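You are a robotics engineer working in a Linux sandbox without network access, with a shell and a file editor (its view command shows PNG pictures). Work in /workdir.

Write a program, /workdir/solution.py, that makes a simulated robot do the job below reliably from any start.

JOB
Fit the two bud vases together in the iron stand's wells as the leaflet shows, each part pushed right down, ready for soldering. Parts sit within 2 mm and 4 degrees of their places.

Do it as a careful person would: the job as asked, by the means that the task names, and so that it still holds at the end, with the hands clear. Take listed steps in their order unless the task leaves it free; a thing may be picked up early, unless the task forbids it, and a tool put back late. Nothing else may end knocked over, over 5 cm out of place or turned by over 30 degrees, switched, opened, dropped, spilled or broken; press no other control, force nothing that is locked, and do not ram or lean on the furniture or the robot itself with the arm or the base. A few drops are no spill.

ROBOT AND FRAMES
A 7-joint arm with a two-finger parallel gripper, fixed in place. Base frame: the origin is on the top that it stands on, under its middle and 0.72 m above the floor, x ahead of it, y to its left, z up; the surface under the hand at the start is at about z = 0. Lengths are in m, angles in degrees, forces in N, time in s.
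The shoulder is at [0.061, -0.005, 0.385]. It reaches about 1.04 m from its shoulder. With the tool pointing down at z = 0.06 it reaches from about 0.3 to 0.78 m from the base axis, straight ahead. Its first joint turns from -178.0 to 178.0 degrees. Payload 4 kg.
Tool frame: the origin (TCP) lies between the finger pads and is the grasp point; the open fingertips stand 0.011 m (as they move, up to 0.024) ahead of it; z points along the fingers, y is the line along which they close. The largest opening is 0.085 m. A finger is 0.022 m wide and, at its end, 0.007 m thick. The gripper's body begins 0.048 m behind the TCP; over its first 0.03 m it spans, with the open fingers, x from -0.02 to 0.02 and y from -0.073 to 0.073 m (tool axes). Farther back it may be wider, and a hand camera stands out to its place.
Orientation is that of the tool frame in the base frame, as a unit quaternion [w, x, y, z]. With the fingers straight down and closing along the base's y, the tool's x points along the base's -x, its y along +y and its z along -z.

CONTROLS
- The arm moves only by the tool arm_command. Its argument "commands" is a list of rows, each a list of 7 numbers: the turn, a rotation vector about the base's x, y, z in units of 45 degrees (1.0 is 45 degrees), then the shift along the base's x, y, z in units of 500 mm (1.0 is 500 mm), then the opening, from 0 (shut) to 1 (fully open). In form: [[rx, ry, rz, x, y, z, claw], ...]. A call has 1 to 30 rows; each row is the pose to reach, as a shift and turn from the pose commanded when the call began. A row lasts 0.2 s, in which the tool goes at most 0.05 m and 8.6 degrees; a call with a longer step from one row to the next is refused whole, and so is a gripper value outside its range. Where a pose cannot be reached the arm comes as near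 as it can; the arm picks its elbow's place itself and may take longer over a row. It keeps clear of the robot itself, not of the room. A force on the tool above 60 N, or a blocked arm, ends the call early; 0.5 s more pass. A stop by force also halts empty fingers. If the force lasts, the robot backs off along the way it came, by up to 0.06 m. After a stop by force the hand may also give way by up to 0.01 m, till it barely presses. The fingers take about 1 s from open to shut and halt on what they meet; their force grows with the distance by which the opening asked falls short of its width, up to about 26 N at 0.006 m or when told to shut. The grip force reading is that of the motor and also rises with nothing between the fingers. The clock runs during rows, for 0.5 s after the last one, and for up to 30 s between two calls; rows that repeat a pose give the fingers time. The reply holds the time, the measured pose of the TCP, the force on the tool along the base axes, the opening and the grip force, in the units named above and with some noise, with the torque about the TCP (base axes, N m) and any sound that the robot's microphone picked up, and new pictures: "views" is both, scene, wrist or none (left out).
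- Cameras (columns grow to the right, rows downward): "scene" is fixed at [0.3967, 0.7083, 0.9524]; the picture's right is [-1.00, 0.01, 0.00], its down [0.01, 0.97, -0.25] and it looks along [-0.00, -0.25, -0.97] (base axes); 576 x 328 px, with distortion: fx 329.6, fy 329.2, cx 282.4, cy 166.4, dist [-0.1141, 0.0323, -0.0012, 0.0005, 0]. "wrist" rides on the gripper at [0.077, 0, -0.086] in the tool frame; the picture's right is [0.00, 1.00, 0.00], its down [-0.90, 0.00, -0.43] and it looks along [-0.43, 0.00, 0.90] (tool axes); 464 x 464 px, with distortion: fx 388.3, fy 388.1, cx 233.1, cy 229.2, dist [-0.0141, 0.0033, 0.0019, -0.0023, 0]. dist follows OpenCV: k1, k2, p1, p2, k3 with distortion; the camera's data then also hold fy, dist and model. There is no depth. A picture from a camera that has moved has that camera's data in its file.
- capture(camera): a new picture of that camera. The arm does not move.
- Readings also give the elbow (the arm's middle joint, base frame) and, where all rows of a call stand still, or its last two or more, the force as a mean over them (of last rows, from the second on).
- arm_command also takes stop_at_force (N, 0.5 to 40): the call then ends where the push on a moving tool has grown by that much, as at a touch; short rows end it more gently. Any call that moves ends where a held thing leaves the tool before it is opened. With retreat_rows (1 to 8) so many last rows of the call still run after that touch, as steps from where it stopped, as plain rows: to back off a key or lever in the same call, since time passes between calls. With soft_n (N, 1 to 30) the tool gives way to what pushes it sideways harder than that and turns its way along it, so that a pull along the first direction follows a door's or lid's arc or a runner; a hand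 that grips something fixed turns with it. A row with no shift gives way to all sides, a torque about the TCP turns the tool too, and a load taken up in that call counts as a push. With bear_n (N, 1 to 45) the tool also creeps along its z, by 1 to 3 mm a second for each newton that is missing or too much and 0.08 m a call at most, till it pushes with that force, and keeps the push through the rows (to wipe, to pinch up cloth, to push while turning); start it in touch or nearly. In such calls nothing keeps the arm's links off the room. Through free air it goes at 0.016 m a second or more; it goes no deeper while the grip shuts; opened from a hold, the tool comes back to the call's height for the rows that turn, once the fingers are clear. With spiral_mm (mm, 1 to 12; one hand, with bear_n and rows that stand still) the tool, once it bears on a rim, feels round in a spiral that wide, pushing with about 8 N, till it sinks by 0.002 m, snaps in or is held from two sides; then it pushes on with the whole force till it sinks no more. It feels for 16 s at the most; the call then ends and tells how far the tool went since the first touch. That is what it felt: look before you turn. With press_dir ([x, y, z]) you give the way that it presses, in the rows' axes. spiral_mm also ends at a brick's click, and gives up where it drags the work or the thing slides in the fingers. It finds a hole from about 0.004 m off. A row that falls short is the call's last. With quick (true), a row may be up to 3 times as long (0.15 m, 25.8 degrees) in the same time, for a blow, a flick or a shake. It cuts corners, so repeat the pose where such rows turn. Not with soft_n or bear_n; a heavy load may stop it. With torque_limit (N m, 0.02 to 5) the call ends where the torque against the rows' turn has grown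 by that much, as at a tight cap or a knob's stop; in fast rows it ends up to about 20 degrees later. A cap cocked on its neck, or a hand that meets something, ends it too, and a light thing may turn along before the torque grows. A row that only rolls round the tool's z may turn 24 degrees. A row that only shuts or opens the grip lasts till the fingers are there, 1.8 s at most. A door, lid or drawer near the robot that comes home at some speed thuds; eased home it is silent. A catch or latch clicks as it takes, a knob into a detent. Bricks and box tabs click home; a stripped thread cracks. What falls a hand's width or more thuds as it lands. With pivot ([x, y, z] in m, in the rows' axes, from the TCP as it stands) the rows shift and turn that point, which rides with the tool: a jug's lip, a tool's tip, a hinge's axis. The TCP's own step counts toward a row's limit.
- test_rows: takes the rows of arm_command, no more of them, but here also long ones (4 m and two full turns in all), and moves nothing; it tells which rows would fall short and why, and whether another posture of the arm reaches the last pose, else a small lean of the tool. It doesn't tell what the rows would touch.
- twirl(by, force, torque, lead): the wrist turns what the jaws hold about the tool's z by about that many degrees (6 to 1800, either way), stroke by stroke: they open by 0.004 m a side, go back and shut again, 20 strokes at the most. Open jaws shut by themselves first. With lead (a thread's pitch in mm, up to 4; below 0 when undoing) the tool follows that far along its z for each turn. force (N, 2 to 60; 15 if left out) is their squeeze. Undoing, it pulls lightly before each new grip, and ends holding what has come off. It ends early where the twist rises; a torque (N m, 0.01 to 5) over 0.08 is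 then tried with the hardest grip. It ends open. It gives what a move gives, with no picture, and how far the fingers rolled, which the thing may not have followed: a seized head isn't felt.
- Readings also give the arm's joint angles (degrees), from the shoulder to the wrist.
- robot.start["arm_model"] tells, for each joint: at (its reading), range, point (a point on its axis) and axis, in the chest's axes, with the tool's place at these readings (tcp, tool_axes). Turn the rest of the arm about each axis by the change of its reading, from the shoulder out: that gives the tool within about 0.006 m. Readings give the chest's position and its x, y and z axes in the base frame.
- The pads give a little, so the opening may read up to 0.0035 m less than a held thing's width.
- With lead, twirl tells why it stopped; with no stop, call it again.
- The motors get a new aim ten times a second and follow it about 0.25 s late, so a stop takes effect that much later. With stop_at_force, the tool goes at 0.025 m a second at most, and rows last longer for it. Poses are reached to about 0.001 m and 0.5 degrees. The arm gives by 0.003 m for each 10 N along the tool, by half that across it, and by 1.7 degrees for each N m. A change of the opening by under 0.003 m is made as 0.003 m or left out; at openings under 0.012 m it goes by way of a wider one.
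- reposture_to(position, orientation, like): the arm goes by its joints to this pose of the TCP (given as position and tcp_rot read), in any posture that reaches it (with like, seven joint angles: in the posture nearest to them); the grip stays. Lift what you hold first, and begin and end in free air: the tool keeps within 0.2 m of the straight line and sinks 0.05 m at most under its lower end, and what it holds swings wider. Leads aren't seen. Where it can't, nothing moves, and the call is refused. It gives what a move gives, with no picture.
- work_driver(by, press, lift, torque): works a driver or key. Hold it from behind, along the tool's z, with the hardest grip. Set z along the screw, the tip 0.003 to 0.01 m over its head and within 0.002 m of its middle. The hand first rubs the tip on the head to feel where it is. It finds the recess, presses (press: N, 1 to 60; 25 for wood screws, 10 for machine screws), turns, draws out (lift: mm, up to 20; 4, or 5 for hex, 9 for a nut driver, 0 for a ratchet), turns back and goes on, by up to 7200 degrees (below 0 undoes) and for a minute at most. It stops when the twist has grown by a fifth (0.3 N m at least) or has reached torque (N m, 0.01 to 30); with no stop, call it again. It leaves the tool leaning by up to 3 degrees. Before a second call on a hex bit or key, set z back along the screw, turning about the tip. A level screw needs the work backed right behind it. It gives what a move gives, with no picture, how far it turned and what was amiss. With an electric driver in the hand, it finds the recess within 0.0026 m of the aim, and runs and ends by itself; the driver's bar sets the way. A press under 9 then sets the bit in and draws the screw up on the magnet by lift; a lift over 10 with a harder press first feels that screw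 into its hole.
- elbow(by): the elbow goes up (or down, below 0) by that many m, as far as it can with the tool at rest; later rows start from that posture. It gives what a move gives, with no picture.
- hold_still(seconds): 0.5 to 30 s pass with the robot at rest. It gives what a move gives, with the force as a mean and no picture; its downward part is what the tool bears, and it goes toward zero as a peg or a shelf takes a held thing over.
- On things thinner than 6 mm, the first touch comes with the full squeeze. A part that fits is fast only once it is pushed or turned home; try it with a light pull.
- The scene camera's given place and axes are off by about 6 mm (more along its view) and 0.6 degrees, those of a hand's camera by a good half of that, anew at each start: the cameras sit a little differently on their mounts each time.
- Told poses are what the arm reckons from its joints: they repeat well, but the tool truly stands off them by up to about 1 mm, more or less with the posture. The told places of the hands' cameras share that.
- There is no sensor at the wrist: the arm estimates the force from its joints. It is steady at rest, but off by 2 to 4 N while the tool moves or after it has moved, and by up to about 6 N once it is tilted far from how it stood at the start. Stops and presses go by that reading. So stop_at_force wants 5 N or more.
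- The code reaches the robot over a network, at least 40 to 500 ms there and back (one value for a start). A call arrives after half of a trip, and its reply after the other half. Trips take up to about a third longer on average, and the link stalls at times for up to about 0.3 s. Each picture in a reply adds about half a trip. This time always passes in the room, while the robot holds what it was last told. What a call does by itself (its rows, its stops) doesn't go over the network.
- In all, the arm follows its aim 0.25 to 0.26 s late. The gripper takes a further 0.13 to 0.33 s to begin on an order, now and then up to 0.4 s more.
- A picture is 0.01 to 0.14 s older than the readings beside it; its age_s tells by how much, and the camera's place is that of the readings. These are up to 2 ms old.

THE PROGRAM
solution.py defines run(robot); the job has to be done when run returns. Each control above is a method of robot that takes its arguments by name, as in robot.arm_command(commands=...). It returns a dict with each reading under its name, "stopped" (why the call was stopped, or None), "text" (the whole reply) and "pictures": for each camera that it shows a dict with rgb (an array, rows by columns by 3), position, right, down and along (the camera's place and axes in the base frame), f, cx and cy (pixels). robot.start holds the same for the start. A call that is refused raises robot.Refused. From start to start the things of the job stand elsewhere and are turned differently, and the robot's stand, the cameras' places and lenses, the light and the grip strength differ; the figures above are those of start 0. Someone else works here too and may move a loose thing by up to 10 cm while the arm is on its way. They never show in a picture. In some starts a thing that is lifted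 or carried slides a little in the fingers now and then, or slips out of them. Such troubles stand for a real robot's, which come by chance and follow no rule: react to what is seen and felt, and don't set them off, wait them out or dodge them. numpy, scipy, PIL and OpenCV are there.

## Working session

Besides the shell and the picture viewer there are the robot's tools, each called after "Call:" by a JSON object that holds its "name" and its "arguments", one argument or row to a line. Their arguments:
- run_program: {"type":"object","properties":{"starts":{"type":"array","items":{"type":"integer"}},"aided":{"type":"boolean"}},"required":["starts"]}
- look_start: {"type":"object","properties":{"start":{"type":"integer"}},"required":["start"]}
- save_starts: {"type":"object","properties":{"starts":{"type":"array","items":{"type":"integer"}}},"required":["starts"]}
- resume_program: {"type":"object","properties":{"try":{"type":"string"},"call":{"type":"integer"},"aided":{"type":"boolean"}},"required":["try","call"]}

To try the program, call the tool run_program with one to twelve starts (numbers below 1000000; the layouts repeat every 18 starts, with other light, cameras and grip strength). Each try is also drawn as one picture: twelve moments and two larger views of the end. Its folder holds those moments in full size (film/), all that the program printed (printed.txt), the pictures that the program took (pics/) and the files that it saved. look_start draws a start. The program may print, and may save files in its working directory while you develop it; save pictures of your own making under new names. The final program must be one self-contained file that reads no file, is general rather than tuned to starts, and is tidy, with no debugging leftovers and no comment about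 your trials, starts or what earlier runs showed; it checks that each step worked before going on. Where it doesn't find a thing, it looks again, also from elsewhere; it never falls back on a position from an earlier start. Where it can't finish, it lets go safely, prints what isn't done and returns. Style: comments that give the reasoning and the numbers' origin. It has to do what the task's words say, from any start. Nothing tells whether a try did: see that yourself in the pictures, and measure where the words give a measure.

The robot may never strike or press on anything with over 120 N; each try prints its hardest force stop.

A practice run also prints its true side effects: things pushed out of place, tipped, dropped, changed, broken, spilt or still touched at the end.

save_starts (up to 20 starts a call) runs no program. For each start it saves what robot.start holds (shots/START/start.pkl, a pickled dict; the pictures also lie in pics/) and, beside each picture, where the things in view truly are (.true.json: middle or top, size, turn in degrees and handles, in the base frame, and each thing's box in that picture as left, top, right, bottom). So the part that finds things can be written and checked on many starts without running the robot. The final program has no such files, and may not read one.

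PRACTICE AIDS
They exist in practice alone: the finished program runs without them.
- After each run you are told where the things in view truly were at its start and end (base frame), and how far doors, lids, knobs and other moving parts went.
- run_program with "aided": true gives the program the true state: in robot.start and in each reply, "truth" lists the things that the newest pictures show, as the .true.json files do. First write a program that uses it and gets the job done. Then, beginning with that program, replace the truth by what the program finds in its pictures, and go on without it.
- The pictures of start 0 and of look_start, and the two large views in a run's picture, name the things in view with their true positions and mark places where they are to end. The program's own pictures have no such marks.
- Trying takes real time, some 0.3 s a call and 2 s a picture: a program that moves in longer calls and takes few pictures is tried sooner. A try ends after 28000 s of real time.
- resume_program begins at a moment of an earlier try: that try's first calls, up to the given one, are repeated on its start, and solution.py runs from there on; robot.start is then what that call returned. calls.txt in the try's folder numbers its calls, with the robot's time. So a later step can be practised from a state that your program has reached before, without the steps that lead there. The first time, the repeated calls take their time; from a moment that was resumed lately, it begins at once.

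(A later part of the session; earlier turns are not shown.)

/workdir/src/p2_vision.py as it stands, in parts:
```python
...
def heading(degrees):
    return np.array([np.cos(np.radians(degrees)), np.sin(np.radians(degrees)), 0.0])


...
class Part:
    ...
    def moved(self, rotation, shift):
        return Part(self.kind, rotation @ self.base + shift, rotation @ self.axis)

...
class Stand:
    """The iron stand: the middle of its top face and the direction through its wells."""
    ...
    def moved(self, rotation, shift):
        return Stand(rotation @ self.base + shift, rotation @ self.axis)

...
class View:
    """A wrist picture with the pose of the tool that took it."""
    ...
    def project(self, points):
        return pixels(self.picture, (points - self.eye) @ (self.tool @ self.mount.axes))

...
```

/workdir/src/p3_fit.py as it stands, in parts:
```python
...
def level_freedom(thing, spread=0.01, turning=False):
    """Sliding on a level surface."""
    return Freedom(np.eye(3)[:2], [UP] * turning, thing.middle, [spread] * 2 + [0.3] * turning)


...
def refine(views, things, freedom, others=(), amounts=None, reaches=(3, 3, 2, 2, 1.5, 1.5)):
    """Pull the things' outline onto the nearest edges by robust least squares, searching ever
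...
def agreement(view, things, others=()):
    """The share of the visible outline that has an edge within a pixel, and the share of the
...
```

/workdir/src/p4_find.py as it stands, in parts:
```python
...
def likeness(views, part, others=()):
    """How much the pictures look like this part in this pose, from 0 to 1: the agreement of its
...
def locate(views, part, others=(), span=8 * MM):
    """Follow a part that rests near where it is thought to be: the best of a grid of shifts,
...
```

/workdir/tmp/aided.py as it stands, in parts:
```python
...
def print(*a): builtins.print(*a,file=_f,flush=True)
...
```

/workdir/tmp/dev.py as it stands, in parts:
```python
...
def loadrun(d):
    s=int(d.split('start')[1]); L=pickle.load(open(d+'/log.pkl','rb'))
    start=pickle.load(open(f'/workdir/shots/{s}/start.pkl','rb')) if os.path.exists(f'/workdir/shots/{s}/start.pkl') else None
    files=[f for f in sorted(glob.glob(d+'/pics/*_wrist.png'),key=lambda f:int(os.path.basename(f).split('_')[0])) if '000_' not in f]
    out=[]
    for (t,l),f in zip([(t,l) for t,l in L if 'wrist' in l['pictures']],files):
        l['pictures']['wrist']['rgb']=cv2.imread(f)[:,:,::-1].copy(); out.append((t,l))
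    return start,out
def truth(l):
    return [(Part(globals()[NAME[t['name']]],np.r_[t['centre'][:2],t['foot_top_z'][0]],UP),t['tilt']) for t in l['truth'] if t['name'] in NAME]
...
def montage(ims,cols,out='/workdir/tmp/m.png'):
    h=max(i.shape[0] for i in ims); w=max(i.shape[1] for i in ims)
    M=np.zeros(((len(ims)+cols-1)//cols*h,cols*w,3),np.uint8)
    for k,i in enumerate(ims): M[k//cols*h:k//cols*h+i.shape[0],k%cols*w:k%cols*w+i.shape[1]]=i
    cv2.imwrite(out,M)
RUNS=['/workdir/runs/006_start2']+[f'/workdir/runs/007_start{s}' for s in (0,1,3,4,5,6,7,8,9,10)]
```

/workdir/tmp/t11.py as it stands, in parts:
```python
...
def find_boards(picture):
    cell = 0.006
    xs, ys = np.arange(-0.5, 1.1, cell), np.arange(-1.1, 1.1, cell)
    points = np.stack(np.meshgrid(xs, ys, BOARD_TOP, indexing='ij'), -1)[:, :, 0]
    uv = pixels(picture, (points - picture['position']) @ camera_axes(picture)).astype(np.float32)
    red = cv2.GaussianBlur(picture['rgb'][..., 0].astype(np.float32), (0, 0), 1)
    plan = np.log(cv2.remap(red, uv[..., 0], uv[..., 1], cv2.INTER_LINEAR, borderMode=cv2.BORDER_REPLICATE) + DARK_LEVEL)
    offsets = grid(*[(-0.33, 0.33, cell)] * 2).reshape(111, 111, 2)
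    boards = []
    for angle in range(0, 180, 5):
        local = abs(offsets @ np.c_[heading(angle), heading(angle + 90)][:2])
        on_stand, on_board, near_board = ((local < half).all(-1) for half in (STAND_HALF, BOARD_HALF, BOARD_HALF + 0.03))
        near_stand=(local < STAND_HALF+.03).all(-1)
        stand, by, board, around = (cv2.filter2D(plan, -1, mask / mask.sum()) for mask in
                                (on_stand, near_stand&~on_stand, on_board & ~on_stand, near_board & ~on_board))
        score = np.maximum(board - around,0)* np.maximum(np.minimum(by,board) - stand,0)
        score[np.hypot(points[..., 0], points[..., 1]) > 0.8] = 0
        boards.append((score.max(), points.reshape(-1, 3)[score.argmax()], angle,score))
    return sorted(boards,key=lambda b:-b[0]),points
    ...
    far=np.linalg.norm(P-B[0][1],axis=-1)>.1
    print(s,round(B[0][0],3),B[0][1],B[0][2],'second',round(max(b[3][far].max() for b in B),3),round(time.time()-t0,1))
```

View /workdir/tmp/m.png

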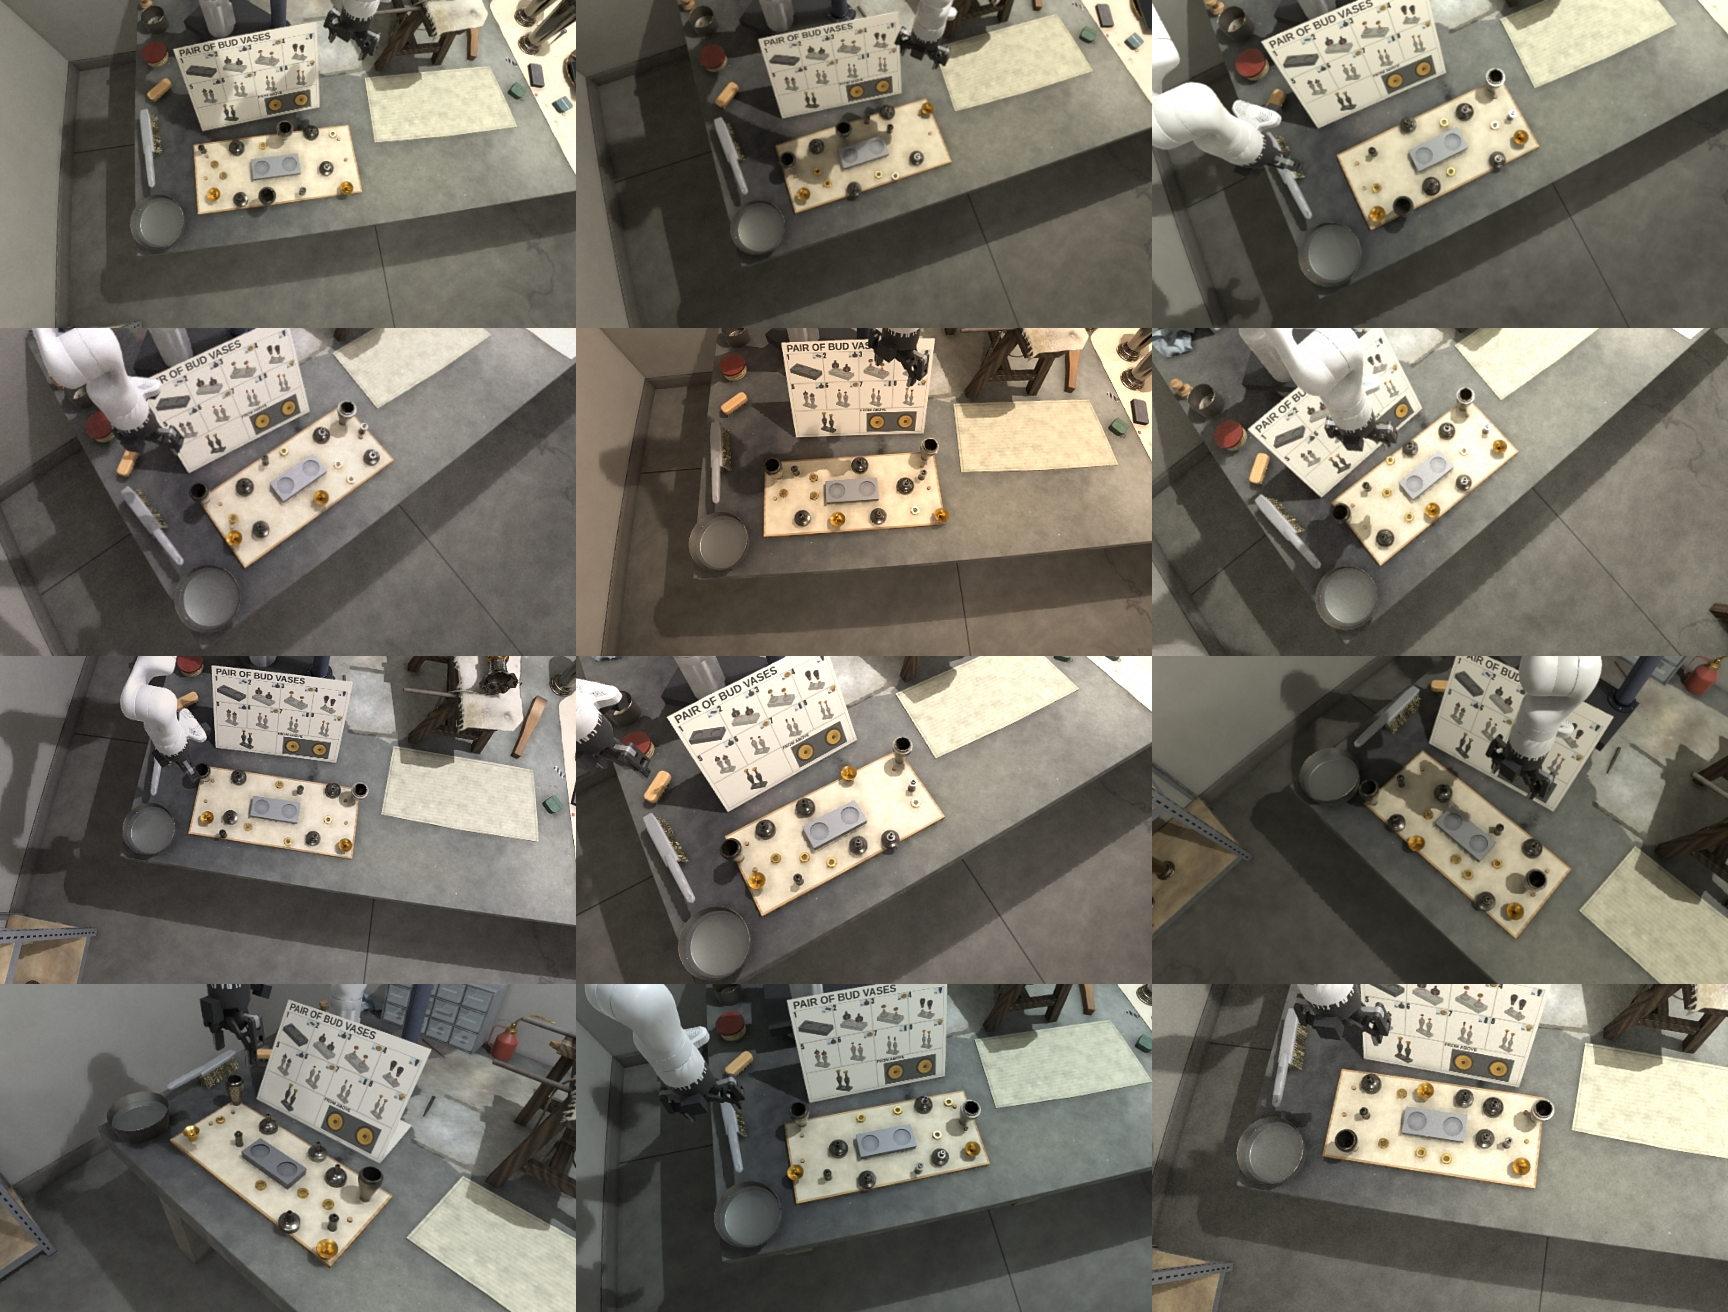

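```bash
cd /workdir && python3 - <<'EOF'
s=open('tmp/t11.py').read()
s=s.replace("""    red = cv2.GaussianBlur(picture['rgb'][..., 0].astype(np.float32), (0, 0), 1)
    plan = np.log(cv2.remap(red, uv[..., 0], uv[..., 1], cv2.INTER_LINEAR, borderMode=cv2.BORDER_REPLICATE) + DARK_LEVEL)
""","""    red,_,blue = cv2.split(cv2.GaussianBlur(picture['rgb'].astype(np.float32), (0, 0), 1)+DARK_LEVEL)
    warm=np.log(red/blue); warm=np.clip(warm-np.median(warm),-.15,.15)
    plan = cv2.remap(warm, uv[..., 0], uv[..., 1], cv2.INTER_LINEAR)
""").replace("print(s,round(B[0][0],3)","print(s,round(B[0][0]*1e3,2)").replace("round(max(b[3][far].max() for b in B),3)","round(max(b[3][far].max() for b in B)*1e3,2)")
open('tmp/t11.py','w').write(s)
EOF
python3 tmp/t11.py
```

```text
0 18.7 [0.34  0.454 0.012] 135 second 2.18 0.6
1 15.23 [0.334 0.46  0.012] 135 second 2.63 0.6
2 10.98 [0.502 0.106 0.012] 95 second 2.7 0.6
3 15.71 [0.34  0.442 0.012] 135 second 2.47 0.6
4 16.79 [0.322 0.46  0.012] 135 second 2.28 0.6
5 17.39 [0.556 0.076 0.012] 90 second 2.42 0.6
6 14.98 [0.37  0.43  0.012] 135 second 2.91 0.6
7 15.97 [0.34  0.454 0.012] 135 second 2.47 0.6
8 17.43 [0.298 0.418 0.012] 135 second 1.97 0.6
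9 15.98 [0.502 0.136 0.012] 90 second 3.58 0.6
10 15.74 [0.508 0.13  0.012] 90 second 2.53 0.6
11 15.18 [0.328 0.436 0.012] 135 second 2.79 0.6
12 6.54 [0.34  0.442 0.012] 135 second 1.29 0.6
13 13.8 [0.508 0.142 0.012] 90 second 2.0 0.6
14 16.72 [0.34  0.436 0.012] 135 second 2.81 0.6
15 11.97 [0.34  0.442 0.012] 135 second 4.48 0.6
16 10.57 [0.322 0.46  0.012] 135 second 2.73 0.6
17 13.55 [0.55  0.076 0.012] 90 second 2.32 0.6
```

```bash
cd /workdir && cat > tmp/t12.py <<'EOF'
exec(open('/workdir/tmp/dev.py').read())
cal=pickle.load(open('/workdir/tmp/cal.pkl','rb'))
import collections
ims=[];E=collections.defaultdict(list)
for d in RUNS:
    start,L=loadrun(d); m=cal[d]
    t=[t for t in L[0][1]['truth'] if 'stand' in t['name']][0]
    st=Stand(np.r_[t['centre'][:2],STAND_TOP],heading(t['yaw'])); out=heading(t['yaw']-90)
    V=[View(l,m) for t,l in L[1:3]]
    U,W=np.meshgrid(np.arange(-.3,.3,.001),np.arange(-.14,.14,.001)); P=st.base*[1,1,0]+U[...,None]*st.axis+W[...,None]*out+UP*.02
    a,b=[cv2.remap(v.picture['rgb'][:,:,::-1].copy(),*np.moveaxis(v.project(P).astype(np.float32),-1,0),cv2.INTER_LINEAR) for v in V]
    im=np.where((U<0)[...,None],a,b).copy()
    for u,w in((.23,0),(-.23,0),(.23,-.07),(-.23,-.07)): cv2.circle(im,(int(u*1e3+300),int(w*1e3+140)),10,(0,255,0),1)
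    ims.append(im)
    K={k.name:k for k in KINDS}
    for t,l in L:
        if t.endswith('done') or t.endswith('over'):
            v=View(l,m); T=truth(l); name=t.split()[0]
            st2=refine([v],[st],level_freedom(st,turning=True),[p for p,_ in T])[0]; a,s=agreement(v,[st2],[p for p,_ in T])
            E['stand',t].append([*(v.tool.T@(st2.base-st.base))[:2]*1e3,a,s])
            c=[p for p,ti in T if p.kind is K[name] and np.linalg.norm((p.base-v.tcp)[:2])<.01]
            if c and t.endswith('done'):
                p=max(c,key=lambda p:p.base[2]); o=[q for q,_ in T if q is not p]
                q=locate([v],p,o,span=.003); E['part',t].append([*(v.tool.T@(q.base-p.base))[:2]*1e3,likeness([v],q,o),likeness([v],locate([v],p.moved(np.eye(3),UP*.009),o,span=.003),o)])
for k in sorted(E):
    e=np.array(E[k]); print(k,len(e),'mean',e.mean(0).round(2),'sd',e.std(0).round(2),'min',e.min(0)[2:].round(2),'max',e.max(0)[2:].round(2))
montage(ims[:9],3)
EOF
python3 tmp/t12.py
```

```text
('part', 'bead done') 40 mean [-0.34 -0.05  0.64  0.46] sd [0.5  0.5  0.08 0.08] min [0.44 0.27] max [0.77 0.58]
('part', 'belly done') 19 mean [0.07 0.09 0.66 0.38] sd [0.51 0.27 0.07 0.04] min [0.53 0.32] max [0.79 0.48]
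('part', 'foot done') 22 mean [-0.12  0.12  0.65  0.44] sd [0.48 0.44 0.07 0.06] min [0.5  0.33] max [0.77 0.56]
('part', 'mouth done') 18 mean [-0.1  -0.12  0.65  0.31] sd [0.48 0.23 0.04 0.06] min [0.53 0.21] max [0.71 0.4 ]
('part', 'neck done') 18 mean [0.05 0.01 0.65 0.46] sd [0.47 0.34 0.07 0.07] min [0.53 0.34] max [0.77 0.58]
('part', 'shoulder done') 18 mean [0.06 0.04 0.61 0.43] sd [0.42 0.37 0.08 0.05] min [0.5  0.37] max [0.72 0.56]
('stand', 'bead done') 40 mean [ 0.06 -0.17  0.63  0.47] sd [0.55 0.48 0.11 0.14] min [0.44 0.27] max [0.85 0.79]
('stand', 'bead hover') 40 mean [ 0.09 -0.12  0.67  0.39] sd [0.55 0.53 0.1  0.07] min [0.46 0.27] max [0.87 0.55]
('stand', 'bead over') 40 mean [ 0.06 -0.13  0.63  0.46] sd [0.73 0.47 0.11 0.13] min [0.42 0.26] max [0.88 0.66]
('stand', 'belly done') 19 mean [-0.07 -0.24  0.67  0.39] sd [0.75 0.49 0.12 0.09] min [0.46 0.26] max [0.89 0.51]
('stand', 'belly hover') 19 mean [ 0.12 -0.28  0.7   0.42] sd [0.42 0.46 0.08 0.07] min [0.59 0.32] max [0.88 0.55]
('stand', 'belly over') 21 mean [-0.04 -0.37  0.68  0.49] sd [0.54 0.57 0.1  0.08] min [0.49 0.37] max [0.89 0.62]
('stand', 'foot done') 22 mean [ 0.1  -0.31  0.68  0.61] sd [0.36 0.49 0.09 0.03] min [0.45 0.53] max [0.84 0.66]
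('stand', 'foot hover') 22 mean [ 0.13 -0.11  0.74  0.44] sd [0.51 0.46 0.09 0.03] min [0.58 0.36] max [0.89 0.5 ]
('stand', 'foot over') 24 mean [ 0.08 -0.15  0.69  0.56] sd [0.47 0.5  0.08 0.12] min [0.55 0.46] max [0.84 0.94]
('stand', 'mouth done') 18 mean [ 0.09 -0.18  0.57  0.33] sd [0.95 0.6  0.08 0.03] min [0.47 0.24] max [0.72 0.36]
('stand', 'mouth hover') 18 mean [ 0.15 -0.03  0.6   0.31] sd [0.64 0.61 0.09 0.03] min [0.47 0.23] max [0.75 0.34]
('stand', 'mouth over') 18 mean [ 0.13 -0.06  0.59  0.33] sd [0.79 0.6  0.08 0.03] min [0.49 0.24] max [0.71 0.35]
('stand', 'neck done') 18 mean [ 0.23 -0.09  0.59  0.32] sd [0.84 0.6  0.1  0.04] min [0.45 0.17] max [0.76 0.35]
('stand', 'neck hover') 18 mean [ 0.12 -0.09  0.61  0.32] sd [0.5  0.5  0.09 0.02] min [0.5  0.28] max [0.78 0.34]
('stand', 'neck over') 18 mean [ 0.15 -0.1   0.6   0.33] sd [0.6  0.49 0.09 0.03] min [0.47 0.23] max [0.76 0.35]
('stand', 'shoulder done') 18 mean [-0.05 -0.15  0.57  0.33] sd [1.06 0.56 0.1  0.03] min [0.41 0.26] max [0.8  0.36]
('stand', 'shoulder hover') 18 mean [ 0.03 -0.31  0.61  0.32] sd [0.65 0.66 0.08 0.02] min [0.5  0.27] max [0.77 0.34]
('stand', 'shoulder over') 19 mean [-0.02 -0.17  0.6   0.33] sd [1.25 0.48 0.09 0.03] min [0.48 0.25] max [0.77 0.35]
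```

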